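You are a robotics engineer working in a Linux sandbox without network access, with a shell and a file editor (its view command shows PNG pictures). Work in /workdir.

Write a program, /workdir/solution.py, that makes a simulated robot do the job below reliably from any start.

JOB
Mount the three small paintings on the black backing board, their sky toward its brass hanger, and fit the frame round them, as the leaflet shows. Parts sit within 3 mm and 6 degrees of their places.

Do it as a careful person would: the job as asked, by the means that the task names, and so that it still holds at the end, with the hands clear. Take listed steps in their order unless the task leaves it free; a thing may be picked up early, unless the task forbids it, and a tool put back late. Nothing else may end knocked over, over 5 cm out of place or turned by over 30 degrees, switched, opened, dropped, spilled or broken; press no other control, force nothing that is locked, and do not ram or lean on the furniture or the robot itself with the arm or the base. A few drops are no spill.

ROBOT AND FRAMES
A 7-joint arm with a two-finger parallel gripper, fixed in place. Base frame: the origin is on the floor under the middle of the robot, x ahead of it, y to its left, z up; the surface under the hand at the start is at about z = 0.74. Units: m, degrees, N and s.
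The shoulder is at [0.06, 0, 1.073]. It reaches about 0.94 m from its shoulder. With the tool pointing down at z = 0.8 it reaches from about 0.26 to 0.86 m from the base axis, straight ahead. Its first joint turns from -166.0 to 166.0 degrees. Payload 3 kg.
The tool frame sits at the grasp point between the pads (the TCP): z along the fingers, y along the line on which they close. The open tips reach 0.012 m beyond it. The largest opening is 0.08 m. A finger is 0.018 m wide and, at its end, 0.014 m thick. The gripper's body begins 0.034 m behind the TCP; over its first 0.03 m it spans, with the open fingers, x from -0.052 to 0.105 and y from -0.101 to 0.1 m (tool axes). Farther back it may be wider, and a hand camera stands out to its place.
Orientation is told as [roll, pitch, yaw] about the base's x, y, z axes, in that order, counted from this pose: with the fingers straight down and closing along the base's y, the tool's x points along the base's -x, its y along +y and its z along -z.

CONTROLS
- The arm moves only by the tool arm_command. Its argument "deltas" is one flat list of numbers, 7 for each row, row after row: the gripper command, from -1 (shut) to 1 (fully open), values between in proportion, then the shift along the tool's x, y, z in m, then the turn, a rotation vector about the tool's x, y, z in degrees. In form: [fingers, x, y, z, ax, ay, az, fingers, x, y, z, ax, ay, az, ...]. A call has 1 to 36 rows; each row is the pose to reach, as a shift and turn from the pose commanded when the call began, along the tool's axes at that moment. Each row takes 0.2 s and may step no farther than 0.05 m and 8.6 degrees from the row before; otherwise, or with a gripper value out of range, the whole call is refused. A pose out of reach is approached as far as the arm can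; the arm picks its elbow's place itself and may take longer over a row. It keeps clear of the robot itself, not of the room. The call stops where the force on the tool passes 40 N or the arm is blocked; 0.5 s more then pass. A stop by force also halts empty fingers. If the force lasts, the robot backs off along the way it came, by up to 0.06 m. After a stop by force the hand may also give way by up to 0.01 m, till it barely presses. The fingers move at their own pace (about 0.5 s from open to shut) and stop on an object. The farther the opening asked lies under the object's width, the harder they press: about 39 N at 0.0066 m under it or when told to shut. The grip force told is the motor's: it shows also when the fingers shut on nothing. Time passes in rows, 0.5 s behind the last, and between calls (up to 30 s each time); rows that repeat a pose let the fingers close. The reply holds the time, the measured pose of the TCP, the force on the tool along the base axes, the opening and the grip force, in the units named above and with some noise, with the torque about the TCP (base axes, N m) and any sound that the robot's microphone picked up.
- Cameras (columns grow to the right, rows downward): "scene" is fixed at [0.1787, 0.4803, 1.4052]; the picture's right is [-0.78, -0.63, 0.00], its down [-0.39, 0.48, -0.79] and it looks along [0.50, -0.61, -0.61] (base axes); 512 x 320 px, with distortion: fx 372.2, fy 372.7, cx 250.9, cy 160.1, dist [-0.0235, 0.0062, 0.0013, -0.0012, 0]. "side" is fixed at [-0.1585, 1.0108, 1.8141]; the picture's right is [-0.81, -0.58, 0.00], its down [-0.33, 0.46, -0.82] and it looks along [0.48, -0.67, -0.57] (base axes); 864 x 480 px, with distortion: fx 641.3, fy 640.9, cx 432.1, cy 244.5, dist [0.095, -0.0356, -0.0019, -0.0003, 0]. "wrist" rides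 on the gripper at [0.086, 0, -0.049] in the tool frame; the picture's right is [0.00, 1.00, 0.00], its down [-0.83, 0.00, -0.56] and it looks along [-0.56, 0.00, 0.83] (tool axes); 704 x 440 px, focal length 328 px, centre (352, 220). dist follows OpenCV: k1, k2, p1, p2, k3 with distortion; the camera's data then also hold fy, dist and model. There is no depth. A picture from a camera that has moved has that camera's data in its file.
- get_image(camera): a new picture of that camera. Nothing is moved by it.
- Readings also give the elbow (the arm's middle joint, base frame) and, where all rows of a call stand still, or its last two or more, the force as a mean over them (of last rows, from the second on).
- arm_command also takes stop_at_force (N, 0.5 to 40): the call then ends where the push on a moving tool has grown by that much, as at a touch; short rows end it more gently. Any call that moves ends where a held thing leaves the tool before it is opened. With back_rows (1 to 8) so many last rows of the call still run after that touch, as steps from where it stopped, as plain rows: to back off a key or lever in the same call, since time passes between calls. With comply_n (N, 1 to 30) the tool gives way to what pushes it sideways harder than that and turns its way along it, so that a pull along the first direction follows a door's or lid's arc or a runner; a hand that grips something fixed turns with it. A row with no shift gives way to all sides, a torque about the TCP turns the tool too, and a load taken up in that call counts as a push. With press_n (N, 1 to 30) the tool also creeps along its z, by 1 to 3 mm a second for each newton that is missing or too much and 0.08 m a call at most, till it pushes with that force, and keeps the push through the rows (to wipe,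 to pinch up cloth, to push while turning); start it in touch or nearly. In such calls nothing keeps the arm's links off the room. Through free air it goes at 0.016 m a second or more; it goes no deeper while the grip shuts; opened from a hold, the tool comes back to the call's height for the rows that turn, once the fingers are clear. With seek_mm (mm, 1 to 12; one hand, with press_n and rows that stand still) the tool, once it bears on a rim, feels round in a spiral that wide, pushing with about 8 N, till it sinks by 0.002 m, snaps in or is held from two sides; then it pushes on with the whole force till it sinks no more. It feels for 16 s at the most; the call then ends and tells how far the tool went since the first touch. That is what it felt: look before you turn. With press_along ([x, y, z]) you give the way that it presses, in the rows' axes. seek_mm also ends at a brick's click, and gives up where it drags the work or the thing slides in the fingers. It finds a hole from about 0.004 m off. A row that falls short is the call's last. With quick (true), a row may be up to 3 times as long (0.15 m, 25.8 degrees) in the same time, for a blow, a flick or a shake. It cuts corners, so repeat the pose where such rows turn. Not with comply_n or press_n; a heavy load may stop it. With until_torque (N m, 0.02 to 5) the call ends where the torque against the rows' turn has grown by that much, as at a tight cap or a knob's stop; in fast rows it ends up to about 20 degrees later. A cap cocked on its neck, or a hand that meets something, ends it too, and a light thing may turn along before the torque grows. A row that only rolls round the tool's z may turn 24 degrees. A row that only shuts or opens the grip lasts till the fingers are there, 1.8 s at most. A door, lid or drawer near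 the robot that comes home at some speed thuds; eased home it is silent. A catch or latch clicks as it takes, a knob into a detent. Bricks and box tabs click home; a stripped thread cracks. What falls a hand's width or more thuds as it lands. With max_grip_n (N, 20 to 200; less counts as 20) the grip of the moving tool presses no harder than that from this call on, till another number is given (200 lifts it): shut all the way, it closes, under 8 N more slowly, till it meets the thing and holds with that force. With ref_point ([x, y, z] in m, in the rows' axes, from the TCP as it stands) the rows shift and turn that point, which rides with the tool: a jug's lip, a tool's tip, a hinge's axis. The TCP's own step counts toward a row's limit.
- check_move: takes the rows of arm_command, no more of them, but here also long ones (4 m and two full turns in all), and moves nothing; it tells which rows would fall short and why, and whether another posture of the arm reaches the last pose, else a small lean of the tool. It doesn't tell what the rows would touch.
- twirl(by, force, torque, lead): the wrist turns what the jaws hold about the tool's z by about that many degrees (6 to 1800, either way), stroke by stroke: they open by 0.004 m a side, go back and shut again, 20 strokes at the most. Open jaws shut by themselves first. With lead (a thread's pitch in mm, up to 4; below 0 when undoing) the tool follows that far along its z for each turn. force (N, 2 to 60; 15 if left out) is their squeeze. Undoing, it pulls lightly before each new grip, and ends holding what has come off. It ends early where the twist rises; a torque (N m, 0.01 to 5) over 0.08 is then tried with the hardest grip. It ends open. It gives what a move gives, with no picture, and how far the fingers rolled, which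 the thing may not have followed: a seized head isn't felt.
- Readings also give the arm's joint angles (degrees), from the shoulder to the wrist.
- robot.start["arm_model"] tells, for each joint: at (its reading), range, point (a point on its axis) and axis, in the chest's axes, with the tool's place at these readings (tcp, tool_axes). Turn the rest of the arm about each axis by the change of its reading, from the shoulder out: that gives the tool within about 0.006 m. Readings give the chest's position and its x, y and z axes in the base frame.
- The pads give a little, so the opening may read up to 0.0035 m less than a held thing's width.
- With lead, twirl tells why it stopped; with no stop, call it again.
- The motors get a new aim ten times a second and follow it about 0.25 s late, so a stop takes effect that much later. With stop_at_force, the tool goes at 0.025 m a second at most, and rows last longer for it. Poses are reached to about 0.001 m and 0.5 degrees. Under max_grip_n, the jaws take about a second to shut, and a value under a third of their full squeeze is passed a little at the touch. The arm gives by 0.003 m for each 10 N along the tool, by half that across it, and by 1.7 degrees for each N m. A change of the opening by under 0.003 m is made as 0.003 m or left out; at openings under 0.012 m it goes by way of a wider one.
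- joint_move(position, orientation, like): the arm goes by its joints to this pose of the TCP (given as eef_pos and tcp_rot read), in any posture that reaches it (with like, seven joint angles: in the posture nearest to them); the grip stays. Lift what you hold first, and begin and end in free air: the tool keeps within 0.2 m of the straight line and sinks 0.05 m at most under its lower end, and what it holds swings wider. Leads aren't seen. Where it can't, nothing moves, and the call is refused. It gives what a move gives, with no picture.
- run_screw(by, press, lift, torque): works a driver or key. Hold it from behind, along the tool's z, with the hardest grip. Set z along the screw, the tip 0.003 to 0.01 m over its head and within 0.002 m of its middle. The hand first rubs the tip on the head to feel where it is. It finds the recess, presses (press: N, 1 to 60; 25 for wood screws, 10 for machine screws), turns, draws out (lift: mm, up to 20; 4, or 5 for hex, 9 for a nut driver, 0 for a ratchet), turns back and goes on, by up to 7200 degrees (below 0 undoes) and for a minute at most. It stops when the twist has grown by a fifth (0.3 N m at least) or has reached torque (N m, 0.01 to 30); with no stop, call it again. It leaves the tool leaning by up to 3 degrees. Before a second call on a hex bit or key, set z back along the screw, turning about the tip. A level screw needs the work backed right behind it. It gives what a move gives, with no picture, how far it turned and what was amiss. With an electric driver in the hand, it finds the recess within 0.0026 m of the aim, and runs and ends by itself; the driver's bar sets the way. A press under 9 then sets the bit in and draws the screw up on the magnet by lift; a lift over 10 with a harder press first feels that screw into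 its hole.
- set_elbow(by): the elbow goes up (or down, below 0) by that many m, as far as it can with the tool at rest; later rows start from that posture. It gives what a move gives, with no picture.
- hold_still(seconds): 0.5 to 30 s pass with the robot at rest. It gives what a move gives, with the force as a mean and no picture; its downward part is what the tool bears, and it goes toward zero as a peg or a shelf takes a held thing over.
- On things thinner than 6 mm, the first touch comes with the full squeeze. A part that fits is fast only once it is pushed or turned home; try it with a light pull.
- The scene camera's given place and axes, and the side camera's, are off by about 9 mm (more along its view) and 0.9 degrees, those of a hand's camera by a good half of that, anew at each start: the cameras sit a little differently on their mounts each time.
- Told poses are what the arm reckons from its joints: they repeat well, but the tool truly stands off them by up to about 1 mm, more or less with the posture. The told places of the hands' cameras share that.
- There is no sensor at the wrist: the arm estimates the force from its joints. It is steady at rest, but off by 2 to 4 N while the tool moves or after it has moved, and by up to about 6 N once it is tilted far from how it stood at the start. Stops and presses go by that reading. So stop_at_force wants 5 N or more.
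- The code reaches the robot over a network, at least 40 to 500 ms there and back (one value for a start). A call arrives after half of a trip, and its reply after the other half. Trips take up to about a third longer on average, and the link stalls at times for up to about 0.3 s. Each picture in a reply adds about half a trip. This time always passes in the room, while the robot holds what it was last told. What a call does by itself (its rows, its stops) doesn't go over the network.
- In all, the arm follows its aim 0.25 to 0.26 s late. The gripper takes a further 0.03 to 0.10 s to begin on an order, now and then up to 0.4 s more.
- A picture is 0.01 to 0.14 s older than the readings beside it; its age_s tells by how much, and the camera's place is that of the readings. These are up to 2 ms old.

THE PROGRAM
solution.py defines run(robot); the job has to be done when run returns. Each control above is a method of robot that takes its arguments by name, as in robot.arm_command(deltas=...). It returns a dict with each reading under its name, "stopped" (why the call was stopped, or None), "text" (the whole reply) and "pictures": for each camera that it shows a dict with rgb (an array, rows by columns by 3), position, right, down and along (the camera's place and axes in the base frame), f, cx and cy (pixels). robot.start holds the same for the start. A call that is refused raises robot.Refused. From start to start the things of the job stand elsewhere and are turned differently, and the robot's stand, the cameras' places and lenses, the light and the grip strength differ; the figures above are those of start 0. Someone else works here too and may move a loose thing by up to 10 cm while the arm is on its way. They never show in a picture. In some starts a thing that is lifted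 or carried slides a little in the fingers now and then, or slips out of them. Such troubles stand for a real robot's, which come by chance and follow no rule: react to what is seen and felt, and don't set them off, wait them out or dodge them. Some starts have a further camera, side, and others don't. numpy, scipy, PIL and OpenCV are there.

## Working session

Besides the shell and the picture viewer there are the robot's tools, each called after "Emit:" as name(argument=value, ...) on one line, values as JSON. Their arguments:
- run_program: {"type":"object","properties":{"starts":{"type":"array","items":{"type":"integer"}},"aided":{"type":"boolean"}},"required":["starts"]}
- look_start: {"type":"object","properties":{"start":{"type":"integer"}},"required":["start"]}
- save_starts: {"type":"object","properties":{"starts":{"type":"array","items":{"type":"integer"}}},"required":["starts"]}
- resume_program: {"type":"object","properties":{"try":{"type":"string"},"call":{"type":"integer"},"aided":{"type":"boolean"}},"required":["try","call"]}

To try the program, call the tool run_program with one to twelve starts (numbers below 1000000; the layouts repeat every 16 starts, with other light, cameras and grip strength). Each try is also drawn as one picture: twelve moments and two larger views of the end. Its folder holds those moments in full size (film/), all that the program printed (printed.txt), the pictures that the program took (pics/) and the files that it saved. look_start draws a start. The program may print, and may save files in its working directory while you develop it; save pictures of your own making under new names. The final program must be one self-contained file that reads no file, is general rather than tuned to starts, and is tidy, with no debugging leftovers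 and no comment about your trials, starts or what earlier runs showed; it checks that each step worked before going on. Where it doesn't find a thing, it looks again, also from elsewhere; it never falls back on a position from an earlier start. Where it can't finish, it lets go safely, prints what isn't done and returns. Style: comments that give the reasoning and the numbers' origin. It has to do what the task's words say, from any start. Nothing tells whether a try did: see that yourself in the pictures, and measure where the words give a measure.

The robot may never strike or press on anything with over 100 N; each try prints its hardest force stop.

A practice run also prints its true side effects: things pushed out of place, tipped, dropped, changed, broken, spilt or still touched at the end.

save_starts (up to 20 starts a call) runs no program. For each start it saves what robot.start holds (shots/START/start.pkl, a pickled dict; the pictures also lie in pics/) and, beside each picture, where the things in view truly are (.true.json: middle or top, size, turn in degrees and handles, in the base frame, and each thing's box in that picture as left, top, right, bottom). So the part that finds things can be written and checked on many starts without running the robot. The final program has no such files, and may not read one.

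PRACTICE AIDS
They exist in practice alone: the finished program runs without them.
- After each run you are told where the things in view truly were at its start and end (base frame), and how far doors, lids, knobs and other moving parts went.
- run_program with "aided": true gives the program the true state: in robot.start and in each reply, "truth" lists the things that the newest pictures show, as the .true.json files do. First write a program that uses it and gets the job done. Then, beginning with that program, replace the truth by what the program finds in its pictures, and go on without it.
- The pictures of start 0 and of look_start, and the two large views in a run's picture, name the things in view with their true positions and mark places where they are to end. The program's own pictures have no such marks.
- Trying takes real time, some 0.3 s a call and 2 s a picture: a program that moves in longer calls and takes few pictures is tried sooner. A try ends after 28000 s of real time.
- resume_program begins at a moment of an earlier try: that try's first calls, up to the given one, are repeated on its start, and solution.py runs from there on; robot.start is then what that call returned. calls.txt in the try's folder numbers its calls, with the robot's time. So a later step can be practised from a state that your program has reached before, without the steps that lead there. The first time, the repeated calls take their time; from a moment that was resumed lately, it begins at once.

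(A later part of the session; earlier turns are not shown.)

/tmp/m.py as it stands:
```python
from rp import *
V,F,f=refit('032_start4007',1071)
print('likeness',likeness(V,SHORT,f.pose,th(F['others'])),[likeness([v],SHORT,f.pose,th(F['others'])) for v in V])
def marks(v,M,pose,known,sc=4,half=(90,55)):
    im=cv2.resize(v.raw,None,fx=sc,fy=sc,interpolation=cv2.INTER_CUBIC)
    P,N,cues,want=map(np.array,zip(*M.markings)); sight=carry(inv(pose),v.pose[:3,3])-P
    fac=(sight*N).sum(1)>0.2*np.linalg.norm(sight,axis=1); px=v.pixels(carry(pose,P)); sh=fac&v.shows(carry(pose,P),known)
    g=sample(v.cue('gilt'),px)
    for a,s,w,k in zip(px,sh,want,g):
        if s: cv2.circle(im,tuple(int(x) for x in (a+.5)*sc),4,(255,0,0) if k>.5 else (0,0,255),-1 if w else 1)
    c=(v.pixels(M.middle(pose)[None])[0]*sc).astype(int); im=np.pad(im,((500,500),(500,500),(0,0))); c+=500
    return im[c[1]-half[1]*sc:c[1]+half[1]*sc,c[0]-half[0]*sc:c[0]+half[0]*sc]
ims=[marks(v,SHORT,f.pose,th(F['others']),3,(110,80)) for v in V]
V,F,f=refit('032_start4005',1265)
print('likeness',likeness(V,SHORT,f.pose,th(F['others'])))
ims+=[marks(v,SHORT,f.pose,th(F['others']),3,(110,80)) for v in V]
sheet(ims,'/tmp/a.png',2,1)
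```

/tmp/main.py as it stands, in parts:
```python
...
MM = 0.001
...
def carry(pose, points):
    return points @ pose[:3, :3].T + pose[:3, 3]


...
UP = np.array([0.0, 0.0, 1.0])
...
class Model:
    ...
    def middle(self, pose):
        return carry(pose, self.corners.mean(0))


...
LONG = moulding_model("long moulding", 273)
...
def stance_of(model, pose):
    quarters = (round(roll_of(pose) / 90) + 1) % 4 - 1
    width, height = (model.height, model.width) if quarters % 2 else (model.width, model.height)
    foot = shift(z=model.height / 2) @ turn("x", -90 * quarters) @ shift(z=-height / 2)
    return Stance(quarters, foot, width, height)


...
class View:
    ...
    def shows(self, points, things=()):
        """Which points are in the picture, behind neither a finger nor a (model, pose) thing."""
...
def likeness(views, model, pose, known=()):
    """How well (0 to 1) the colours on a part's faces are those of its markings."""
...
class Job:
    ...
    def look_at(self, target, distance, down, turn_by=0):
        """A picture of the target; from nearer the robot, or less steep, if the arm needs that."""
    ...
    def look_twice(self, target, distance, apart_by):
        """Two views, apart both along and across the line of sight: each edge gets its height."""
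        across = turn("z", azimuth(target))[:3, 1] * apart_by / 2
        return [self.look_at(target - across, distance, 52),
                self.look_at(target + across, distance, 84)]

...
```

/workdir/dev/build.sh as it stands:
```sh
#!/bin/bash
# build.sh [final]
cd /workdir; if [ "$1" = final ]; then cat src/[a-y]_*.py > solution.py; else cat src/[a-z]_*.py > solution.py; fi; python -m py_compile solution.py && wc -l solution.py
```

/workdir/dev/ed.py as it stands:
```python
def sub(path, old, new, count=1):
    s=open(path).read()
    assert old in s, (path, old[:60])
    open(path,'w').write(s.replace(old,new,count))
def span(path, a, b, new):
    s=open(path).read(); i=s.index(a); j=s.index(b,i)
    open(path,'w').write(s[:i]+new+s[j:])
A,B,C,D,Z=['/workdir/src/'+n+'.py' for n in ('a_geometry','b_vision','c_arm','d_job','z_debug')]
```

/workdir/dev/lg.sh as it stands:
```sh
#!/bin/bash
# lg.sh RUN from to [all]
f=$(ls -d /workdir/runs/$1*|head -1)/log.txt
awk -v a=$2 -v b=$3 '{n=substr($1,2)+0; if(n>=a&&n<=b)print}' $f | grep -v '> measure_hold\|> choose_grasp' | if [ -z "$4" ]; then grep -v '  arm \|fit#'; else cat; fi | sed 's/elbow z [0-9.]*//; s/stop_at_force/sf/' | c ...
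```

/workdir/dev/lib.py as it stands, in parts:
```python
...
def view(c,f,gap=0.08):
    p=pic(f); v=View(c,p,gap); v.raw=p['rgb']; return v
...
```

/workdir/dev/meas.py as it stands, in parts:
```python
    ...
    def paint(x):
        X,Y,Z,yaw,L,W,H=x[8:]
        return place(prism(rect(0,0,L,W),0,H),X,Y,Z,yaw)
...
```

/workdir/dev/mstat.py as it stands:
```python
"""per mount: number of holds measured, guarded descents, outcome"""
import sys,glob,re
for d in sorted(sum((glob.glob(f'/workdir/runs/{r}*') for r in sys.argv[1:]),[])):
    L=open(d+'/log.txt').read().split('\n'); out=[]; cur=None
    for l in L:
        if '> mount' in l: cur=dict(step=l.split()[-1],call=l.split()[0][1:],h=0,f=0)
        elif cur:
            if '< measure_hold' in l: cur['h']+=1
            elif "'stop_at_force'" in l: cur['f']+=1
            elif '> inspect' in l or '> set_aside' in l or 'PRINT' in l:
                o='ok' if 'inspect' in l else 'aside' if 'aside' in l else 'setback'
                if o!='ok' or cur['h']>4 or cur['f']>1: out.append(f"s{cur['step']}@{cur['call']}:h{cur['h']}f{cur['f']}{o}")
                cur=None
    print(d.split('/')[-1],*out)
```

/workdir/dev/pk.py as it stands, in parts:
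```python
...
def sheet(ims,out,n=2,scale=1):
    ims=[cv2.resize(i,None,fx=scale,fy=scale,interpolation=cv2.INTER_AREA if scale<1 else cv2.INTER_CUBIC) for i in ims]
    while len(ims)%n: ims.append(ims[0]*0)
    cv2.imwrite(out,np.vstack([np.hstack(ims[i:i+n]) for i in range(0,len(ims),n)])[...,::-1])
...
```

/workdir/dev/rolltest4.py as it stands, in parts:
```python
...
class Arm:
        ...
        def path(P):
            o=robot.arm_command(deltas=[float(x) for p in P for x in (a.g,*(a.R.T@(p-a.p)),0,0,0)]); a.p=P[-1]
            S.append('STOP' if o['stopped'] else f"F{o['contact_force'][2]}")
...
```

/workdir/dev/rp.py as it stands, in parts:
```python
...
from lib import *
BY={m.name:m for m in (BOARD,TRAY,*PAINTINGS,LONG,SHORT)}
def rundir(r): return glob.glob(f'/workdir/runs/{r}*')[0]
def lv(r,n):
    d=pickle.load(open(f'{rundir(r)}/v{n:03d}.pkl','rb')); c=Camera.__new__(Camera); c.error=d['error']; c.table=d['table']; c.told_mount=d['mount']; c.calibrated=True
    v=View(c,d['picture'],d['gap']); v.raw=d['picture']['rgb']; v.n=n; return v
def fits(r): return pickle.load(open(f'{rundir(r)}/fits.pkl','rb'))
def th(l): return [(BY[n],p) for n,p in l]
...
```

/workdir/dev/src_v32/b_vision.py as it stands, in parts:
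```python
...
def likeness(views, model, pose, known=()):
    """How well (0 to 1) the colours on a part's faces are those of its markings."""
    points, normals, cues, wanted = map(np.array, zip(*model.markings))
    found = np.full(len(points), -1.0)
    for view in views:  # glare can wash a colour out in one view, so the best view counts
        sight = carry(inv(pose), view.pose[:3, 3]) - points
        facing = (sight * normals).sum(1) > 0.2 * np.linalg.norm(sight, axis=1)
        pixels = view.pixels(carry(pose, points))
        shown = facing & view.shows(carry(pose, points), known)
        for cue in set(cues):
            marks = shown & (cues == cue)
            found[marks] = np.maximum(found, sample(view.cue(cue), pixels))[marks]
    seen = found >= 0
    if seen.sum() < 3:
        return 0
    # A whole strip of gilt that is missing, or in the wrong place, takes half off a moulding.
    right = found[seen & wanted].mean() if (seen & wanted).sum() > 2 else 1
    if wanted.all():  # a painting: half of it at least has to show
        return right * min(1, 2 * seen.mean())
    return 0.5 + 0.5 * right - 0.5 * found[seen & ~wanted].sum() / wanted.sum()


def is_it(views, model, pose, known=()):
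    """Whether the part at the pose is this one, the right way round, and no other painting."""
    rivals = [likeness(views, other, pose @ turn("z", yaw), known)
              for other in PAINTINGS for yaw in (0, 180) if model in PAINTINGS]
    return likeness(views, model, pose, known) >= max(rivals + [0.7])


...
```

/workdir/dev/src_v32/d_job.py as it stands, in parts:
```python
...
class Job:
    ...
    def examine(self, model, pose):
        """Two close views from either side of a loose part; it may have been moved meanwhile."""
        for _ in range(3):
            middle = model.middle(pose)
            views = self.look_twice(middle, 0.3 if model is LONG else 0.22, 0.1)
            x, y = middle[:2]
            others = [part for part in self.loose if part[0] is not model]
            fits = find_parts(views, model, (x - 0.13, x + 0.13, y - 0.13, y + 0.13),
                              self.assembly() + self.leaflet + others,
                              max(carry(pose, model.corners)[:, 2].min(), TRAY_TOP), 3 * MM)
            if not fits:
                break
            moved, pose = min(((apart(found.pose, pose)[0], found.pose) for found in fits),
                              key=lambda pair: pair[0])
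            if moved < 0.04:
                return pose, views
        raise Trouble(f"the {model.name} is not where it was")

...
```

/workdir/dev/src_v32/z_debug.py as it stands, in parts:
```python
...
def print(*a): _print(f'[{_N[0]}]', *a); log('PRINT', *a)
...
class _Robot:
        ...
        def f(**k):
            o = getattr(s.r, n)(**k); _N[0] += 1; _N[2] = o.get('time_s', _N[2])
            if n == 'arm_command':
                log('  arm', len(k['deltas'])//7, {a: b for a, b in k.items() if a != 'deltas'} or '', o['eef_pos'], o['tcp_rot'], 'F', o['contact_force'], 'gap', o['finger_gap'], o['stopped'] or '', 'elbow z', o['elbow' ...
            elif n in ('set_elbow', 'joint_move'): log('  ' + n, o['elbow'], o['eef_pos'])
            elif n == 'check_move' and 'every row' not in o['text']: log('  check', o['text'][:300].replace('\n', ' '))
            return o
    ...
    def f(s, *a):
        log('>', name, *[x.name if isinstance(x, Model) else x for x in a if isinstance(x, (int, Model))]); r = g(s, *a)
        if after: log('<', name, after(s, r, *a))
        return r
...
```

View /tmp/a.png

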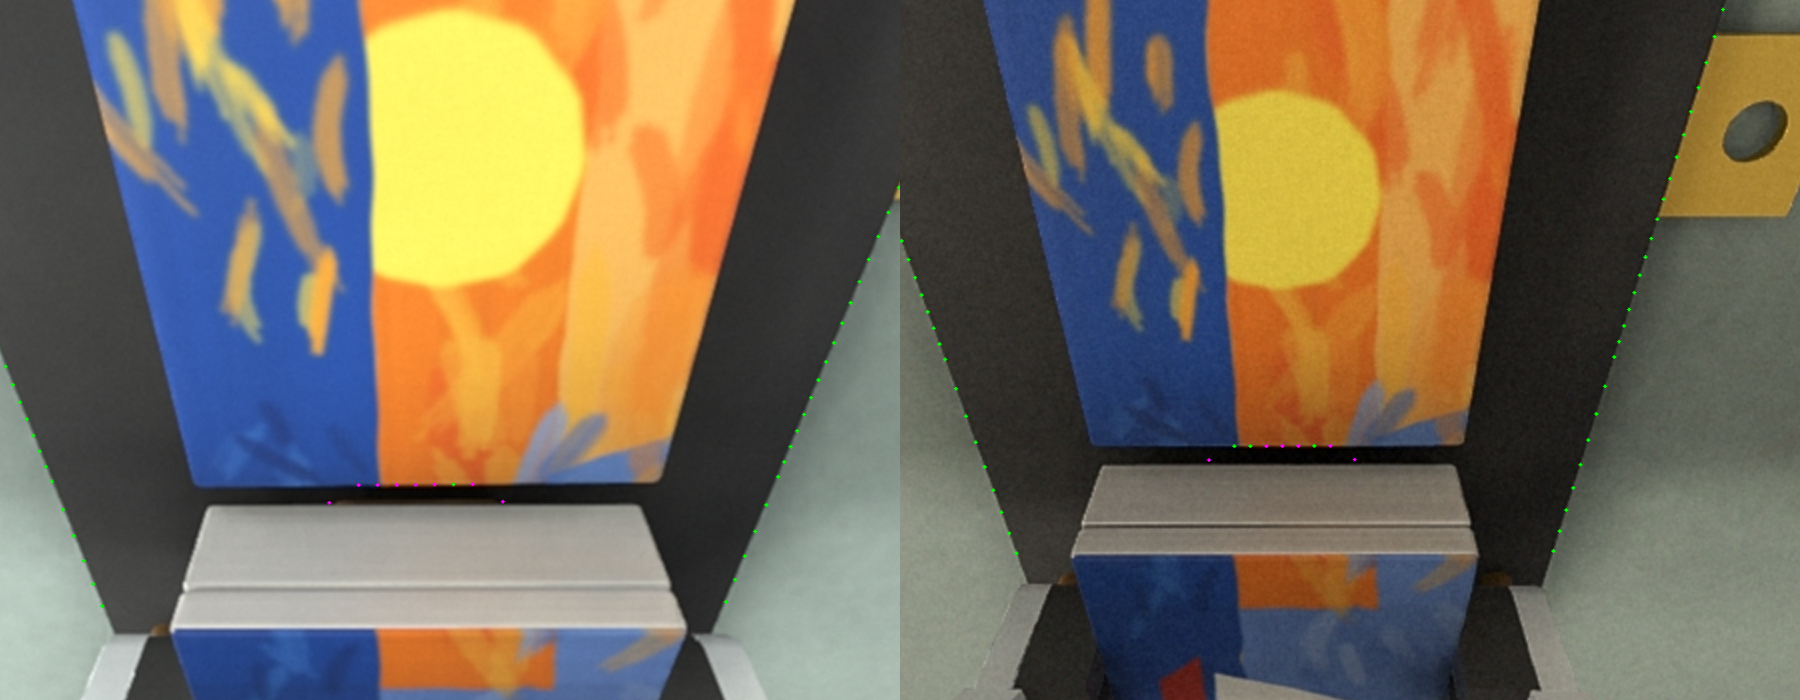

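```bash
cd /workdir && export PYTHONPATH=$PYTHONPATH:dev && sed -i 's/(BOARD,TRAY,\*PAINTINGS,LONG,SHORT)/(BOARD,TRAY,LEAFLET,*PAINTINGS,LONG,SHORT)/' dev/rp.py && python /tmp/m.py
```

```text
likeness 0.6852975588084923 [np.float64(0.9993807990621362), np.float64(0.6855810994489325)]
likeness 0.9969785998368429
```

View /tmp/a.png

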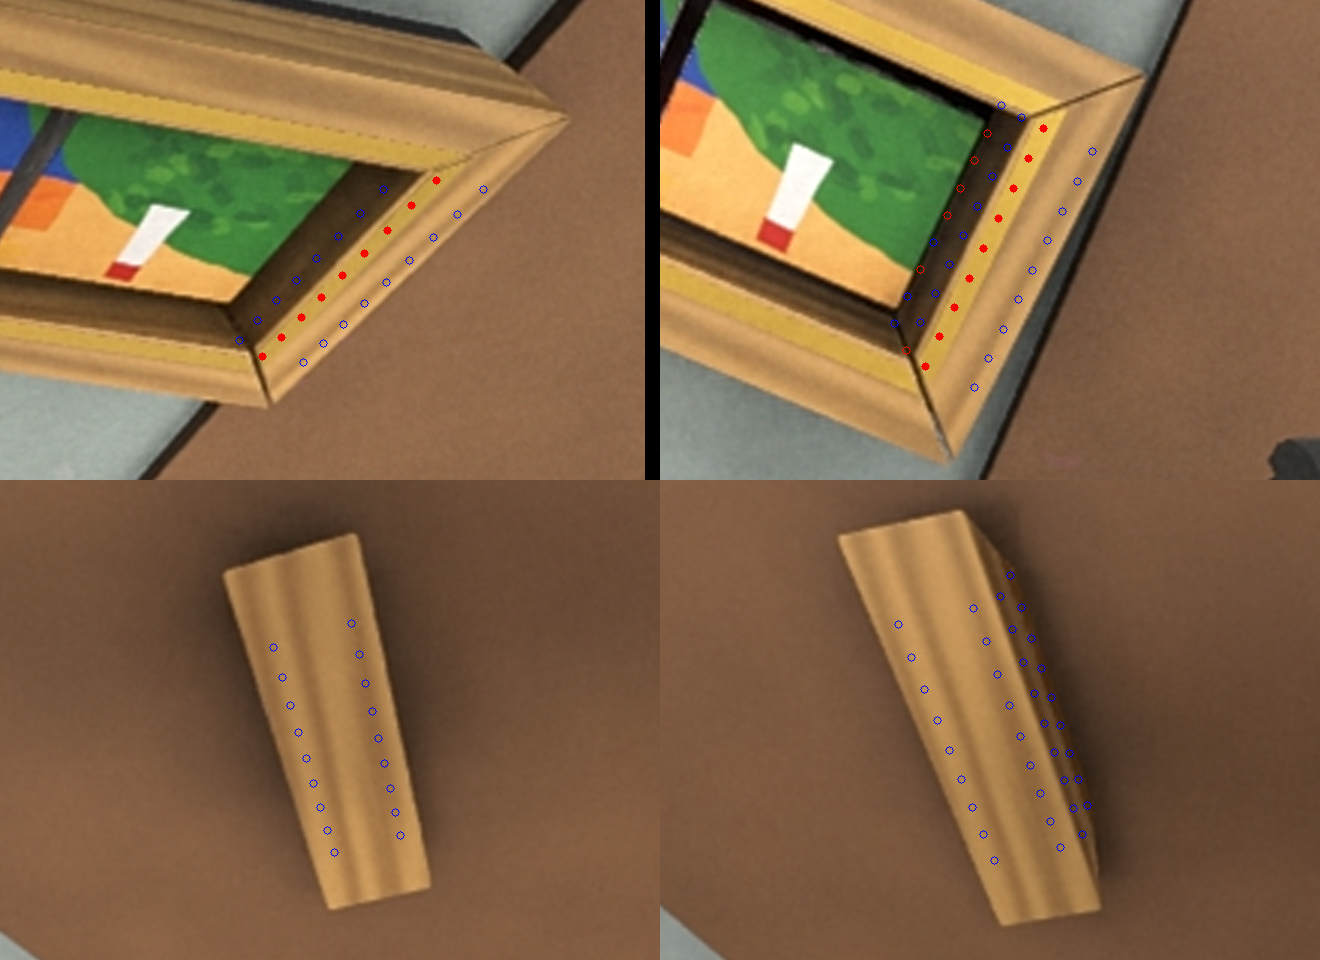

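```bash
cd /workdir && export PYTHONPATH=$PYTHONPATH:dev && python - <<'E'
from ed import *
sub(B,'''        shown = facing & view.shows(carry(pose, points), known)
''','''        # Taken 3 mm lower, so that marks at the very edge of a neighbour's colours are left out.
        shown = facing & view.shows(carry(pose, points) - 3 * MM * UP, known)
''')
sub(D,'''            middle = model.middle(pose)
            views = self.look_twice(middle, 0.3 if model is LONG else 0.22, 0.1)
''','''            middle, distance = model.middle(pose), 0.3 if model is LONG else 0.22
            views = self.look_twice(middle, distance, 0.1)
            if stance_of(model, pose).quarters:  # seen end on, top and underside would look alike
                views += [self.look_at(middle, distance, 52, by) for by in (60, -60)]
''')
sub(D,'"""Two close views from either side of a loose part; it may have been moved meanwhile."""','"""Close views from either side of a loose part; it may have been moved meanwhile."""')
E
cat > dev/t_like.py <<'E'
"""likeness of all seated parts in recorded inspections (should be well over 0.7)"""
from rp import *
import os,collections
res=collections.defaultdict(list)
for d in sorted(sum((glob.glob(f'/workdir/runs/{r}*') for r in sys.argv[1:]),[])):
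    r=os.path.basename(d); cache={}
    for k,F in enumerate(fits(r)):
        if len(F['views'])==2 and F['radius']==3*MM and F['model']!='backing board' and F['share']>.55:
            key=tuple(F['views'])
            if key not in cache: cache={key:[lv(r,n) for n in key]}
            M=BY[F['model']]; V=cache[key]; o=th(F['others'])
            l=likeness(V,M,F['pose'],o); res[M.name].append((round(float(l),2),round(float(F['share']),2),r[4:],k))
for m,x in res.items(): print(m,len(x),sorted(x)[:4],'min share',min(a[1] for a in x))
E
time python dev/t_like.py 030 031 032; cat dev/t_exam.py
```

```text
lighthouse painting 279 [(1.0, 0.78, 'start77', 633), (1.0, 0.79, 'start77', 816), (1.0, 0.8, 'start77', 492), (1.0, 0.82, 'start66', 229)] min share 0.78
sunset painting 239 [(0.97, 0.88, 'start4005', 870), (0.97, 0.9, 'start3022', 444), (0.97, 0.91, 'start3022', 223), (0.97, 0.91, 'start3022', 416)] min share 0.71
sailing boat painting 196 [(0.92, 0.96, 'start65', 132), (0.93, 0.98, 'start65', 116), (0.94, 0.95, 'start1011', 1563), (0.95, 0.86, 'start1011', 592)] min share 0.8
long moulding 276 [(0.78, 0.93, 'start2015', 227), (0.87, 0.89, 'start3022', 539), (0.88, 0.88, 'start3022', 476), (0.9, 0.88, 'start2015', 226)] min share 0.72
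short moulding 115 [(0.69, 0.89, 'start4007', 1071), (0.7, 0.87, 'start4007', 1079), (0.71, 0.84, 'start4007', 1237), (0.75, 0.83, 'start4007', 1200)] min share 0.66
"""redo every logged examine; print those that differ or are weak"""
from rp import *
import re
for r in sys.argv[1:]:
    F=fits(r); n=0
    for l in open(rundir(r)+'/log.txt'):
        m=re.match(r'\[(\d+) .*> examine (.*)',l)
        if m: name=m[2]
        m=re.match(r'\[(\d+) .*< examine \(([-\d.]+),([-\d.]+),([-\d.]+)\) y(\S+) t\S+ roll (\S+)',l)
        if not m: continue
        c=int(m[1]); n+=1
        if r=='024_start37' and c>420: break
        f=[f for f in F if f['call']==c and f['model']==name][0]; V=[lv(r,k) for k in f['views']]; M=BY[name]; K=th(f['others'])
        p=np.array([float(m[k]) for k in (2,3,4)])*MM; x,y=p[:2]; t=time.time()
        out=find_parts(V,M,(x-.13,x+.13,y-.13,y+.13),K,TRAY_TOP,3*MM)
        g=min(out,key=lambda g:np.linalg.norm(g.pose[:3,3]-p)) if out else None
        if g is None or np.linalg.norm(g.pose[:3,3]-p)>MM or g.share<.85 or len(out)>1 or likeness(V,M,g.pose,K)<.85:
            print(r,c,name[:5],'old',np.round(p*1e3),m[5],m[6],'new',[(show(g.pose)[:-9],round(roll_of(g.pose)),round(float(g.share),2),round(float(likeness(V,M,g.pose,K)),2)) for g in out],round(time.time()-t,1))
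    print(r,n)
real	0m19.696s
user	0m18.973s
sys	0m0.656s
```

```bash
cd /workdir && export PYTHONPATH=$PYTHONPATH:dev && python - <<'E'
from ed import *
sub(B,'''        # Taken 3 mm lower, so that marks at the very edge of a neighbour's colours are left out.
        shown = facing & view.shows(carry(pose, points) - 3 * MM * UP, known)
''','''        shown = facing & view.shows(carry(pose, points), known)
''')
span(B,'''    # A whole strip of gilt that is missing, or in the wrong place''','''def is_it(''','''    if wanted.all():  # a painting: half of it at least has to show
        return found[seen].mean() * min(1, 2 * seen.mean())
    # A moulding loses half if its gilt is missing, or shows on another strip while its own is
    # hidden. Beside gilt in the right place, more of it is mostly the rim of a neighbour's paint.
    stray = found[seen & ~wanted].sum() / wanted.sum()
    if (seen & wanted).sum() > 2:
        return 0.5 + 0.5 * found[seen & wanted].mean() - 0.25 * stray
    return 1 - 0.5 * stray


''')
E
sed -n '/^def likeness/,/^def is_it/p' src/b_vision.py; python dev/t_like.py 030 031 032 | tail -2; (python dev/t_exam.py $(cd runs; ls -d 030* 032*) > /tmp/e1.txt &  python dev/t_exam.py $(cd runs; ls -d 031* 025*) > /tmp/e2.txt; wait); cat /tmp/e1.txt /tmp/e2.txt | grep old | cut -c1-210; cat /tmp/e1.txt /tmp/e2.txt | grep -v old | awk '{s+=$2}END{print s" examines"}'
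```

```text
def likeness(views, model, pose, known=()):
    """How well (0 to 1) the colours on a part's faces are those of its markings."""
    points, normals, cues, wanted = map(np.array, zip(*model.markings))
    found = np.full(len(points), -1.0)
    for view in views:  # glare can wash a colour out in one view, so the best view counts
        sight = carry(inv(pose), view.pose[:3, 3]) - points
        facing = (sight * normals).sum(1) > 0.2 * np.linalg.norm(sight, axis=1)
        pixels = view.pixels(carry(pose, points))
        shown = facing & view.shows(carry(pose, points), known)
        for cue in set(cues):
            marks = shown & (cues == cue)
            found[marks] = np.maximum(found, sample(view.cue(cue), pixels))[marks]
    seen = found >= 0
    if seen.sum() < 3:
        return 0
    if wanted.all():  # a painting: half of it at least has to show
        return found[seen].mean() * min(1, 2 * seen.mean())
    # A moulding loses half if its gilt is missing, or shows on another strip while its own is
    # hidden. Beside gilt in the right place, more of it is mostly the rim of a neighbour's paint.
    stray = found[seen & ~wanted].sum() / wanted.sum()
    if (seen & wanted).sum() > 2:
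        return 0.5 + 0.5 * found[seen & wanted].mean() - 0.25 * stray
    return 1 - 0.5 * stray


def is_it(views, model, pose, known=()):
long moulding 276 [(0.89, 0.93, 'start2015', 227), (0.93, 0.89, 'start3022', 539), (0.94, 0.88, 'start3022', 476), (0.95, 0.88, 'start2015', 226)] min share 0.72
short moulding 115 [(0.84, 0.89, 'start4007', 1071), (0.85, 0.84, 'start4007', 1237), (0.85, 0.87, 'start4007', 1079), (0.88, 0.83, 'start4007', 1200)] min share 0.66
030_start63 288 short old [ 633. -459.  746.] -178.9 1 new [('(632.9,-458.9,745.5) yaw -178.9', 1, 0.81, 1.0)] 5.0
030_start66 107 long  old [ 634. -244.  746.] 0.2 -0 new [('(634.2,-244.0,746.3) yaw 0.2', 0, 0.8, 1.0)] 4.4
030_start71 71 sunse old [400. 451. 740.] -89.9 0 new [('(400.3,451.0,739.5) yaw -89.9', 0, 0.84, 0.99)] 0.5
030_start71 136 long  old [628. 373. 746.] 2.4 0 new [('(628.4,372.6,745.8) yaw 2.4', 0, 0.82, 1.0)] 3.0
030_start72 162 short old [587. 121. 746.] 35.8 -6 new [('(587.3,120.6,746.0) yaw 35.9', -6, 0.83, 1.0)] 2.6
030_start72 192 short old [ 791. -504.  745.] 0.4 -0 new [('(791.4,-504.1,745.4) yaw 0.4', 0, 0.85, 0.98)] 4.4
030_start76 314 short old [ 726. -406.  746.] -4.8 -0 new [('(726.0,-406.2,746.5) yaw -4.8', 0, 0.83, 1.0)] 4.0
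030_start77 74 sunse old [430. 510. 740.] -90.0 0 new [('(429.6,510.2,739.6) yaw -90.1', 0, 0.83, 0.98)] 0.5
032_start4002 109 long  old [ 634. -245.  747.] 0.3 0 new [('(634.3,-245.2,746.8) yaw 0.3', 0, 0.83, 1.0)] 3.4
032_start4005 88 saili old [598.  86. 746.] 164.7 1 new [('(598.1,86.3,746.0) yaw 164.7', 1, 0.85, 0.98)] 0.4
032_start4005 228 short old [ 789. -506.  746.] 0.2 -0 new [('(789.1,-506.3,746.1) yaw 0.2', 0, 0.84, 1.0)] 3.8
032_start4005 271 short old [ 703. -438.  756.] 171.4 -89 new [('(702.9,-437.5,755.9) yaw 171.4 ', -89, 0.86, 0.79)] 1.4
032_start4007 128 long  old [628. 373. 746.] 2.6 1 new [('(628.1,373.5,746.3) yaw 2.6', 1, 0.83, 1.0)] 3.1
032_start4007 156 long  old [632. -45. 747.] 0.1 1 new [('(631.7,-44.9,747.4) yaw 0.1', 1, 0.8, 0.99)] 2.9
032_start4015 146 long  old [ 622. -291.  747.] 1.8 1 new [('(622.1,-291.1,746.6) yaw 1.8', 1, 0.85, 1.0)] 3.7
032_start4015 242 short old [ 633. -458.  746.] -178.0 1 new [('(633.1,-457.8,746.3) yaw -178.0', 1, 0.83, 1.0)] 4.4
025_start48 106 long  old [633.  84. 749.] 0.0 1 new [('(632.9,84.3,749.2) yaw 0.0', 1, 0.82, 1.0)] 3.2
025_start48 134 long  old [ 634. -346.  745.] -0.1 0 new [('(634.1,-345.7,745.4) yaw -0.1', 0, 0.84, 1.0)] 3.4
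025_start48 164 short old [516. 168. 745.] 121.4 -1 new [('(516.5,168.0,745.1) yaw 121.4', -1, 0.78, 1.0)] 2.6
025_start50 291 short old [872. -88. 803.] 94.0 -150 new [] 4.0
025_start50 299 short old [871. -88. 803.] 93.1 -149 new [('(876.9,-84.3,796.3) yaw 100.4 t', -151, 0.61, 0.81)] 5.6
025_start53 218 short old [ 491. -511.  740.] -29.7 0 new [('(491.0,-511.0,740.4) yaw -29.7', 0, 0.85, 1.0)] 3.2
025_start58 106 long  old [510. -22. 746.] -2.8 1 new [('(509.9,-21.7,746.4) yaw -2.8', 1, 0.85, 1.0)] 3.0
025_start60 415 long  old [460. 240. 740.] 89.8 1 new [('(460.4,240.3,740.2) yaw 89.8', 1, 0.84, 1.0)] 3.2
025_start60 472 long  old [ 699. -225.  759.] 61.1 -91 new [('(699.2,-224.8,759.3) yaw 61.1 ', -91, 0.8, 0.96)] 2.8
025_start60 480 long  old [ 699. -225.  759.] 61.1 -91 new [('(699.2,-224.6,759.3) yaw 61.1 ', -91, 0.81, 0.96)] 3.1
025_start60 576 long  old [526. 207. 750.] 87.4 -90 new [('(526.4,206.5,749.8) yaw 87.4 ', -90, 0.84, 1.0)] 3.2
025_start60 652 long  old [547. 205. 746.] 87.4 1 new [('(546.6,205.4,746.0) yaw 87.4', 1, 0.84, 0.99)] 3.2
031_start1004 112 long  old [ 680. -290.  747.] -4.8 0 new [('(680.3,-290.0,746.6) yaw -4.8', 0, 0.85, 1.0)] 3.4
031_start1004 163 long  old [ 681. -350.  746.] -0.1 0 new [('(681.4,-349.5,746.2) yaw -0.1', 0, 0.83, 1.0)] 3.4
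031_start1004 222 short old [ 726. -404.  746.] -4.8 -0 new [('(725.7,-404.2,745.8) yaw -4.8', 0, 0.85, 1.0)] 3.7
031_start1010 123 long  old [ 634. -245.  747.] 0.0 1 new [('(634.3,-244.7,746.7) yaw 0.0', 1, 0.84, 1.0)] 3.2
031_start2003 198 long  old [613. -89. 741.] 90.0 3 new [('(612.6,-89.2,741.1) yaw 90.0', 3, 0.8, 0.98)] 3.1
031_start2008 150 long  old [734.  35. 747.] 0.0 1 new [('(734.0,34.3,746.8) yaw -0.0', 0, 0.82, 1.0)] 3.1
031_start2008 212 short old [ 788. -505.  746.] -0.1 0 new [('(788.0,-504.9,746.4) yaw -0.1', 0, 0.8, 1.0)] 6.3
031_start3010 113 long  old [ 635. -243.  747.] 0.4 0 new [('(635.2,-243.3,746.7) yaw 0.4', 0, 0.85, 1.0)] 3.6
031_start3010 143 long  old [501. 146. 744.] 0.0 -1 new [('(503.5,145.9,743.4) yaw 0.0', 0, 0.85, 1.0)] 3.2
031_start3015 186 long  old [614.   9. 748.] -22.0 2 new [('(614.4,8.7,748.5) yaw -22.0', 2, 0.84, 0.99)] 3.0
031_start3022 233 short old [ 666. -539.  745.] 1.2 -1 new [('(665.9,-539.2,745.2) yaw 1.2', -1, 0.85, 1.0)] 4.5
430 examines
```

```bash
cd /workdir && awk 'length>100{print FILENAME": "FNR}' src/[a-y]*.py; dev/build.sh && rm -rf dev/src_v33 && cp -r src dev/src_v33
```

```text
1588 solution.py
```

Emit:
run_program(starts=[4005,4011,4012,4013,4014,4021,4031,4047])

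```text
start 4005: the program ran to its end; ended at 438 s after 243 calls; force stops 0; side effects: none; picture: runs/033_start4005/film.png
truly, at the start (base frame, m): backing board middle [0.71, -0.18, 0.749], turned -90.0 degrees; lighthouse painting middle [0.67, -0.493, 0.754], turned 81.0 degrees; sunset painting middle [0.811, 0.136, 0.754], turned -98.0 degrees; sailing boat painting middle [0.598, 0.088, 0.754], turned 165.0 degrees; long frame moulding middle [0.717, 0.029, 0.759], turned -2.0 degrees; long frame moulding middle [0.735, -0.395, 0.759], turned 0.0 degrees; short frame moulding middle [0.79, -0.505, 0.759], turned 0.0 degrees; short frame moulding middle [0.63, 0.187, 0.759], turned -144.0 degrees
truly, at the end (base frame, m): backing board middle [0.711, -0.182, 0.749], turned -90.0 degrees; lighthouse painting middle [0.701, -0.106, 0.757], turned -90.0 degrees; sunset painting middle [0.7, -0.182, 0.757], turned -90.0 degrees; sailing boat painting middle [0.7, -0.257, 0.757], turned -90.0 degrees; long frame moulding middle [0.741, -0.182, 0.762], turned 90.0 degrees; long frame moulding middle [0.659, -0.182, 0.762], turned -90.0 degrees; short frame moulding middle [0.7, -0.309, 0.762], turned 0.0 degrees; short frame moulding middle [0.701, -0.054, 0.762], turned 180.0 degrees; painting parts board middle [0.724, 0.094, 0.749], turned -92.0 degrees
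[243] Done: the paintings and the frame sit in their places.
[243] time 438 cpu 35

start 4011: the program ran to its end; ended at 483 s after 259 calls; force stops 0; side effects: none; picture: runs/033_start4011/film.png
truly, at the start (base frame, m): backing board middle [0.61, 0.17, 0.749], turned -90.0 degrees; lighthouse painting middle [0.533, -0.201, 0.754], turned 138.0 degrees; sunset painting middle [0.719, 0.492, 0.754], turned -99.0 degrees; sailing boat painting middle [0.601, 0.532, 0.754], turned 98.0 degrees; long frame moulding middle [0.495, 0.38, 0.759], turned -10.0 degrees; long frame moulding middle [0.635, -0.045, 0.759], turned 0.0 degrees; short frame moulding middle [0.69, -0.155, 0.759], turned 0.0 degrees; short frame moulding middle [0.534, 0.498, 0.759], turned -93.0 degrees
truly, at the end (base frame, m): backing board middle [0.611, 0.171, 0.749], turned -90.0 degrees; lighthouse painting middle [0.601, 0.247, 0.757], turned -90.0 degrees; sunset painting middle [0.6, 0.172, 0.757], turned -91.0 degrees; sailing boat painting middle [0.6, 0.095, 0.757], turned -91.0 degrees; long frame moulding middle [0.559, 0.171, 0.762], turned -90.0 degrees; long frame moulding middle [0.641, 0.171, 0.762], turned 90.0 degrees; short frame moulding middle [0.6, 0.044, 0.762], turned 0.0 degrees; short frame moulding middle [0.601, 0.298, 0.762], turned -180.0 degrees; moulding parts board middle [0.64, -0.11, 0.749], turned -90.0 degrees
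[259] Done: the paintings and the frame sit in their places.
[259] time 482 cpu 50

start 4012: the program ran to its end; ended at 395 s after 244 calls; force stops 0; side effects: none; picture: runs/033_start4012/film.png
truly, at the start (base frame, m): backing board middle [0.66, -0.08, 0.749], turned -90.0 degrees; lighthouse painting middle [0.599, -0.35, 0.754], turned -173.0 degrees; sunset painting middle [0.768, 0.239, 0.754], turned -99.0 degrees; sailing boat painting middle [0.652, 0.277, 0.754], turned 118.0 degrees; long frame moulding middle [0.673, 0.133, 0.759], turned -3.0 degrees; long frame moulding middle [0.682, -0.291, 0.759], turned -5.0 degrees; short frame moulding middle [0.727, -0.405, 0.759], turned -5.0 degrees; short frame moulding middle [0.57, 0.279, 0.759], turned 82.0 degrees; moulding parts board middle [0.681, -0.356, 0.749], turned -95.0 degrees
truly, at the end (base frame, m): backing board middle [0.661, -0.08, 0.749], turned -90.0 degrees; lighthouse painting middle [0.649, -0.004, 0.757], turned -89.0 degrees; sunset painting middle [0.65, -0.081, 0.757], turned -90.0 degrees; sailing boat painting middle [0.65, -0.156, 0.757], turned -90.0 degrees; long frame moulding middle [0.609, -0.081, 0.762], turned -90.0 degrees; long frame moulding middle [0.69, -0.08, 0.762], turned 90.0 degrees; short frame moulding middle [0.651, -0.208, 0.762], turned 0.0 degrees; short frame moulding middle [0.649, 0.047, 0.762], turned -179.0 degrees; painting parts board middle [0.681, 0.198, 0.749], turned -93.0 degrees
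[85] Setback: the sailing boat painting slipped out of the fingers.
[244] Done: the paintings and the frame sit in their places.
[244] time 395 cpu 32

start 4013: the program ran to its end; ended at 405 s after 242 calls; force stops 0; side effects: none; picture: runs/033_start4013/film.png
truly, at the start (base frame, m): backing board middle [0.601, 0.157, 0.749], turned -93.0 degrees; lighthouse painting middle [0.565, -0.147, 0.754], turned 163.0 degrees; sunset painting middle [0.725, 0.495, 0.754], turned -96.0 degrees; sailing boat painting middle [0.612, 0.482, 0.754], turned 105.0 degrees; long frame moulding middle [0.484, 0.389, 0.759], turned 179.0 degrees; long frame moulding middle [0.635, -0.045, 0.759], turned 0.0 degrees; short frame moulding middle [0.69, -0.155, 0.759], turned 0.0 degrees; short frame moulding middle [0.54, 0.49, 0.759], turned -90.0 degrees; moulding parts board middle [0.64, -0.11, 0.749], turned -90.0 degrees
truly, at the end (base frame, m): backing board middle [0.601, 0.158, 0.749], turned -93.0 degrees; lighthouse painting middle [0.594, 0.235, 0.757], turned -93.0 degrees; sunset painting middle [0.591, 0.159, 0.757], turned -93.0 degrees; sailing boat painting middle [0.587, 0.082, 0.757], turned -93.0 degrees; long frame moulding middle [0.549, 0.161, 0.762], turned -93.0 degrees; long frame moulding middle [0.631, 0.157, 0.762], turned 87.0 degrees; short frame moulding middle [0.584, 0.032, 0.762], turned -2.0 degrees; short frame moulding middle [0.596, 0.286, 0.762], turned 178.0 degrees; moulding parts board middle [0.64, -0.11, 0.749], turned -90.0 degrees
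[242] Done: the paintings and the frame sit in their places.
[242] time 405 cpu 35

start 4014: the program ran to its end; ended at 399 s after 224 calls; force stops 0; side effects: none; picture: runs/033_start4014/film.png
truly, at the start (base frame, m): backing board middle [0.605, -0.221, 0.749], turned -92.0 degrees; lighthouse painting middle [0.542, -0.528, 0.754], turned 105.0 degrees; sunset painting middle [0.718, 0.101, 0.754], turned -94.0 degrees; sailing boat painting middle [0.596, 0.083, 0.754], turned 93.0 degrees; long frame moulding middle [0.632, -0.011, 0.759], turned 2.0 degrees; long frame moulding middle [0.609, -0.43, 0.759], turned 1.0 degrees; short frame moulding middle [0.666, -0.539, 0.759], turned 1.0 degrees; short frame moulding middle [0.534, 0.091, 0.759], turned -88.0 degrees
truly, at the end (base frame, m): backing board middle [0.606, -0.22, 0.749], turned -91.0 degrees; lighthouse painting middle [0.596, -0.144, 0.757], turned -91.0 degrees; sunset painting middle [0.595, -0.22, 0.757], turned -91.0 degrees; sailing boat painting middle [0.593, -0.296, 0.757], turned -91.0 degrees; long frame moulding middle [0.636, -0.221, 0.762], turned 89.0 degrees; long frame moulding middle [0.554, -0.219, 0.762], turned -91.0 degrees; short frame moulding middle [0.593, -0.347, 0.762], turned -1.0 degrees; short frame moulding middle [0.597, -0.092, 0.762], turned 179.0 degrees; painting parts board middle [0.635, 0.054, 0.749], turned -88.0 degrees
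[224] Done: the paintings and the frame sit in their places.
[224] time 399 cpu 30

start 4021: the program ran to its end; ended at 469 s after 269 calls; force stops 0; side effects: none; picture: runs/033_start4021/film.png
truly, at the start (base frame, m): backing board middle [0.71, -0.18, 0.749], turned -90.0 degrees; lighthouse painting middle [0.67, -0.493, 0.754], turned 81.0 degrees; sunset painting middle [0.811, 0.136, 0.754], turned -98.0 degrees; sailing boat painting middle [0.598, 0.088, 0.754], turned 165.0 degrees; long frame moulding middle [0.717, 0.029, 0.759], turned -2.0 degrees; long frame moulding middle [0.735, -0.395, 0.759], turned 0.0 degrees; short frame moulding middle [0.79, -0.505, 0.759], turned 0.0 degrees; short frame moulding middle [0.63, 0.187, 0.759], turned -144.0 degrees
truly, at the end (base frame, m): backing board middle [0.707, -0.181, 0.749], turned -91.0 degrees; lighthouse painting middle [0.698, -0.105, 0.757], turned -91.0 degrees; sunset painting middle [0.697, -0.181, 0.757], turned -91.0 degrees; sailing boat painting middle [0.695, -0.256, 0.757], turned -91.0 degrees; long frame moulding middle [0.737, -0.181, 0.762], turned 89.0 degrees; long frame moulding middle [0.655, -0.18, 0.762], turned -91.0 degrees; short frame moulding middle [0.693, -0.308, 0.762], turned -1.0 degrees; short frame moulding middle [0.699, -0.053, 0.762], turned 179.0 degrees; painting parts board middle [0.725, 0.093, 0.749], turned -92.0 degrees
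[176] Setback: the short moulding slipped out of the fingers.
[269] Done: the paintings and the frame sit in their places.
[269] time 469 cpu 60

start 4031: the program ran to its end; ended at 854 s after 408 calls; force stops 0; side effects: none; picture: runs/033_start4031/film.png
truly, at the start (base frame, m): backing board middle [0.61, -0.08, 0.749], turned -90.0 degrees; lighthouse painting middle [0.502, -0.376, 0.754], turned 3.0 degrees; sunset painting middle [0.713, 0.236, 0.754], turned -96.0 degrees; sailing boat painting middle [0.623, 0.235, 0.754], turned 93.0 degrees; long frame moulding middle [0.624, 0.125, 0.759], turned 0.0 degrees; long frame moulding middle [0.621, -0.292, 0.759], turned 2.0 degrees; short frame moulding middle [0.592, -0.496, 0.75], turned 177.0 degrees; short frame moulding middle [0.52, 0.273, 0.759], turned 172.0 degrees; painting parts board middle [0.629, 0.19, 0.749], turned -90.0 degrees
truly, at the end (base frame, m): backing board middle [0.61, -0.08, 0.749], turned -90.0 degrees; lighthouse painting middle [0.599, -0.004, 0.757], turned -90.0 degrees; sunset painting middle [0.599, -0.081, 0.757], turned -90.0 degrees; sailing boat painting middle [0.6, -0.157, 0.757], turned -90.0 degrees; long frame moulding middle [0.559, -0.08, 0.762], turned -90.0 degrees; long frame moulding middle [0.64, -0.08, 0.762], turned 90.0 degrees; short frame moulding middle [0.599, -0.207, 0.762], turned 0.0 degrees; short frame moulding middle [0.599, 0.047, 0.762], turned -180.0 degrees; painting parts board middle [0.629, 0.19, 0.749], turned -90.0 degrees
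[118] Setback: the long moulding slipped out of the fingers.
[179] Setback: the long moulding has been moved.
[319] Setback: the short moulding slipped out of the fingers.
[408] Done: the paintings and the frame sit in their places.
[408] time 854 cpu 74

start 4047: the program ran to its end; ended at 589 s after 293 calls; force stops 0; side effects: none; picture: runs/033_start4047/film.png
truly, at the start (base frame, m): backing board middle [0.61, -0.08, 0.749], turned -90.0 degrees; lighthouse painting middle [0.502, -0.376, 0.754], turned 3.0 degrees; sunset painting middle [0.713, 0.236, 0.754], turned -96.0 degrees; sailing boat painting middle [0.623, 0.235, 0.754], turned 93.0 degrees; long frame moulding middle [0.624, 0.125, 0.759], turned 0.0 degrees; long frame moulding middle [0.621, -0.292, 0.759], turned 2.0 degrees; short frame moulding middle [0.592, -0.496, 0.75], turned 177.0 degrees; short frame moulding middle [0.52, 0.273, 0.759], turned 172.0 degrees; moulding parts board middle [0.628, -0.357, 0.749], turned -88.0 degrees
truly, at the end (base frame, m): backing board middle [0.611, -0.08, 0.749], turned -90.0 degrees; lighthouse painting middle [0.6, -0.005, 0.757], turned -90.0 degrees; sunset painting middle [0.6, -0.081, 0.757], turned -90.0 degrees; sailing boat painting middle [0.6, -0.157, 0.757], turned -90.0 degrees; long frame moulding middle [0.641, -0.08, 0.762], turned 90.0 degrees; long frame moulding middle [0.559, -0.081, 0.762], turned -90.0 degrees; short frame moulding middle [0.6, -0.208, 0.762], turned 0.0 degrees; short frame moulding middle [0.599, 0.046, 0.762], turned -180.0 degrees; painting parts board middle [0.629, 0.19, 0.749], turned -90.0 degrees
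[206] Setback: the short moulding is not where it was.
[293] Done: the paintings and the frame sit in their places.
[293] time 589 cpu 45
```

```bash
cd /workdir; python dev/mstat.py 033; W=140 dev/lg.sh 033_start4047 185 262 | grep -v 'measure_hold\|> examine\|> take\|lay_down\|> survey\|> inspect\|free_edges'; echo; W=120 dev/lg.sh 033_start4031 108 408 | grep -v 'measure_hold\|> examine\|> take\|lay_down\|> survey\|inspect\|free_edges\|choose_grasp\|joint_move'
```

```text
033_start4005 s6@204:h0f0aside
033_start4011 s1@58:h5f0aside s4@175:h7f2ok
033_start4012
033_start4013 s1@61:h0f0aside
033_start4014 s1@59:h6f2ok
033_start4021 s6@230:h0f0aside
033_start4031
033_start4047 s2@88:h6f2ok
[197 t368] < inspect [0, 1, 2, 3, 4, 5] board (599.7,-80.2,740.0) y-89.8 t0.0
[197 t368] > do_step 6
[206 t388] PRINT Setback: the short moulding is not where it was.
[211 t407] < inspect [0, 1, 2, 3, 4, 5] board (599.5,-80.5,740.2) y-89.8 t0.0
[211 t407] > do_step 6
[215 t416] < survey short (591.1,-480.8,755.4) y175.7 t90.8
[224 t441] < examine (593.1,-482.7,749.8) y176.8 t89.3 roll -89
[224 t441] > stand_up short moulding
[236 t472] < examine (593.1,-482.9,749.4) y176.7 t89.0 roll -89
[237 t472] < choose_grasp cost 0.1 [  0. -13.  13.] [   0.  -127.3  127.3] gap 0.0380
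[255 t505] > tip_over

[110 t213] < examine (623.5,124.9,745.8) y0.4 t0.2 roll 0
[118 t226] PRINT Setback: the long moulding slipped out of the fingers.
[123 t234] > do_step 3
[127 t243] < survey long m(621.2,-291.8,745.7) y1.9 t2.4; long m(621.7,113.2,756.3) y2.6 t91.0; short (523.4,290.5,748.0
[132 t260] < examine (621.1,-292.5,746.3) y1.8 t0.5 roll 0
[141 t274] > mount 3
[155 t301] > do_step 4
[164 t319] < examine (621.5,113.3,756.3) y2.7 t90.0 roll 90
[164 t319] > stand_up long moulding
[176 t348] < examine (621.6,113.3,756.2) y2.7 t89.9 roll 90
[179 t358] PRINT Setback: the long moulding has been moved.
[184 t366] > do_step 4
[188 t376] < survey long m(598.2,152.9,758.3) y-174.7 t89.9; short (520.0,271.3,747.1) y172.0 t1.3; short (592.2,-481.5,
[197 t396] < examine (596.0,179.2,756.4) y5.2 t90.9 roll 91
[197 t396] > stand_up long moulding
[209 t432] < examine (596.1,179.2,756.4) y5.2 t90.8 roll 91
[228 t474] > tip_over
[239 t507] < examine (485.1,-362.5,746.3) y-88.0 t0.0 roll -0
[248 t524] > mount 4
[262 t554] > do_step 5
[267 t563] < examine (519.9,272.3,745.7) y172.2 t0.5 roll -0
[276 t576] > mount 5
[290 t598] > do_step 6
[299 t618] < examine (592.8,-483.2,749.6) y176.8 t89.6 roll -90
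[299 t618] > stand_up short moulding
[311 t648] < examine (592.8,-483.1,749.7) y176.7 t89.5 roll -90
[319 t664] PRINT Setback: the short moulding slipped out of the fingers.
[324 t673] > do_step 6
[328 t683] < survey short (586.8,-485.3,756.0) y164.0 t91.4
[339 t709] < examine (588.3,-488.2,749.7) y164.9 t89.9 roll -90
[339 t709] > stand_up short moulding
[351 t739] < examine (588.3,-488.2,749.5) y164.9 t89.7 roll -90
[370 t771] > tip_over
[381 t797] < examine (635.0,-460.2,745.8) y-178.3 t1.2 roll 1
[390 t811] > mount 6
[408 t854] PRINT Done: the paintings and the frame sit in their places.
[408 t854] PRINT time 854 cpu 74
```

```bash
cd /workdir && export PYTHONPATH=$PYTHONPATH:dev && W=140 dev/lg.sh 033_start4047 197 206 all | grep -v check | cut -c1-140 | tail -22; grep -h '< survey' runs/033_start4047/log.txt | head -1 | tr ';' '\n' | tail -2; cat > /tmp/m.py <<'E'
from rp import *
r='033_start4047'; F=[(k,f) for k,f in enumerate(fits(r)) if f['call']==206]
print(len(F),F[0][1]['views'] if F else None)
import re
ns=sorted(int(x[-7:-4]) for x in glob.glob(rundir(r)+'/v*.pkl')); ns=[n for n in ns if 197<n<=206]; print(ns)
sheet([lv(r,n).raw for n in ns],'/tmp/a.png',2,.9)
E
python /tmp/m.py
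```

```text
[197 t368]     fit#398 short  [195, 197] 0.89 125 (598.3,46.5,748.9) y179.9 t0.9 d [ 0.8  0.3 -0.1] [ 0.5  0.7 -0.4]
[197 t368] < inspect [0, 1, 2, 3, 4, 5] board (599.7,-80.2,740.0) y-89.8 t0.0
[197 t368] > do_step 6
[198 t370]   arm 2  [0.6354, -0.0217, 0.9204] [0.1, 27.9, -2.2] F [-1.3, -1.3, 2.2] gap 0.08   j3 -4 
[198 t370] > examine short moulding
[199 t375]   arm 19  [0.5254, -0.4965, 0.8878] [0.0, -3.8, -46.4] F [-0.5, 0.5, 0.4] gap 0.08   j3 -21 
[201 t378]   arm 6  [0.6183, -0.4512, 0.8948] [-0.3, 12.2, -38.6] F [-0.3, -2.0, 1.6] gap 0.08   j3 -17 
[203 t382]   arm 13  [0.5461, -0.507, 0.8878] [-0.2, -3.7, 17.1] F [0.2, 1.0, 0.7] gap 0.08   j3 -7 
[205 t388]   arm 25  [0.6006, -0.4482, 0.8882] [0.0, -4.1, -102.7] F [0.3, -0.7, 0.2] gap 0.08   j3 -32 
[206 t388]     fit#407 short  [200, 202, 204, 206] 0.36 135 (592.1,-489.6,741.8) y-4.2 t16.9 d [-0.2  1.3  0.3] [ 3.2  0.4 -0.2]
[206 t388]     fit#408 short  [200, 202, 204, 206] 0.82 255 (591.6,-509.2,750.2) y-3.2 t91.0 d [ 0.  0. -0.] [-0. -0. -0.]
[206 t388]     fit#409 short  [200, 202, 204, 206] 0.89 255 (593.1,-482.8,749.8) y176.8 t89.0 d [-0.  0.  0.] [ 0. -0.  0.]
[206 t388]     fit#418 short  [200, 202, 204, 206] 0.38 143 (584.9,-491.8,737.9) y-2.4 t14.6 d [ 1.6  0.5 -1.1] [ 4.8  1.7 -1.8]
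[206 t388]     fit#419 short  [200, 202, 204, 206] 0.82 255 (591.6,-509.2,750.2) y-3.2 t91.0 d [ 0.  0. -0.] [-0.  0. -0.]
[206 t388]     fit#420 short  [200, 202, 204, 206] 0.89 255 (593.1,-482.8,749.8) y176.8 t89.0 d [-0.  0.  0.] [0. 0. 0.]
[206 t388]     fit#429 short  [200, 202, 204, 206] 0.41 110 (599.5,-499.8,761.2) y-2.0 t167.8 d [-0.2  0.4  0.1] [4.4 0.6 0.8]
[206 t388]     fit#430 short  [200, 202, 204, 206] 0.49 167 (601.9,-483.3,749.8) y-3.2 t89.3 d [ 0. -0.  0.] [-0.  -0.  -0.1]
[206 t388]     fit#431 short  [200, 202, 204, 206] 0.51 144 (611.0,-483.8,749.7) y176.9 t89.1 d [-0.1  0.   0. ] [ 0.  0. -0.]
[206 t388]     fit#480 short  [200, 202, 204, 206] 0.53 180 (612.7,-483.9,749.7) y-3.0 t89.0 d [ 0. -0.  0.] [-0.1 -0.  -0.1]
[206 t388]     fit#481 short  [200, 202, 204, 206] 0.82 255 (591.6,-509.2,750.2) y-3.2 t91.0 d [ 0.  0. -0.] [-0.  0.  0.]
[206 t388]     fit#482 short  [200, 202, 204, 206] 0.89 255 (593.1,-482.8,749.8) y176.8 t89.0 d [-0.  0.  0.] [ 0.  0. -0.]
[206 t388] PRINT Setback: the short moulding is not where it was.
 short (591.6,-480.1,756.2) y175.5 t89.5
 short (520.1,271.7,747.5) y171.8 t1.2
84 [200, 202, 204, 206]
[200, 202, 204, 206]
```

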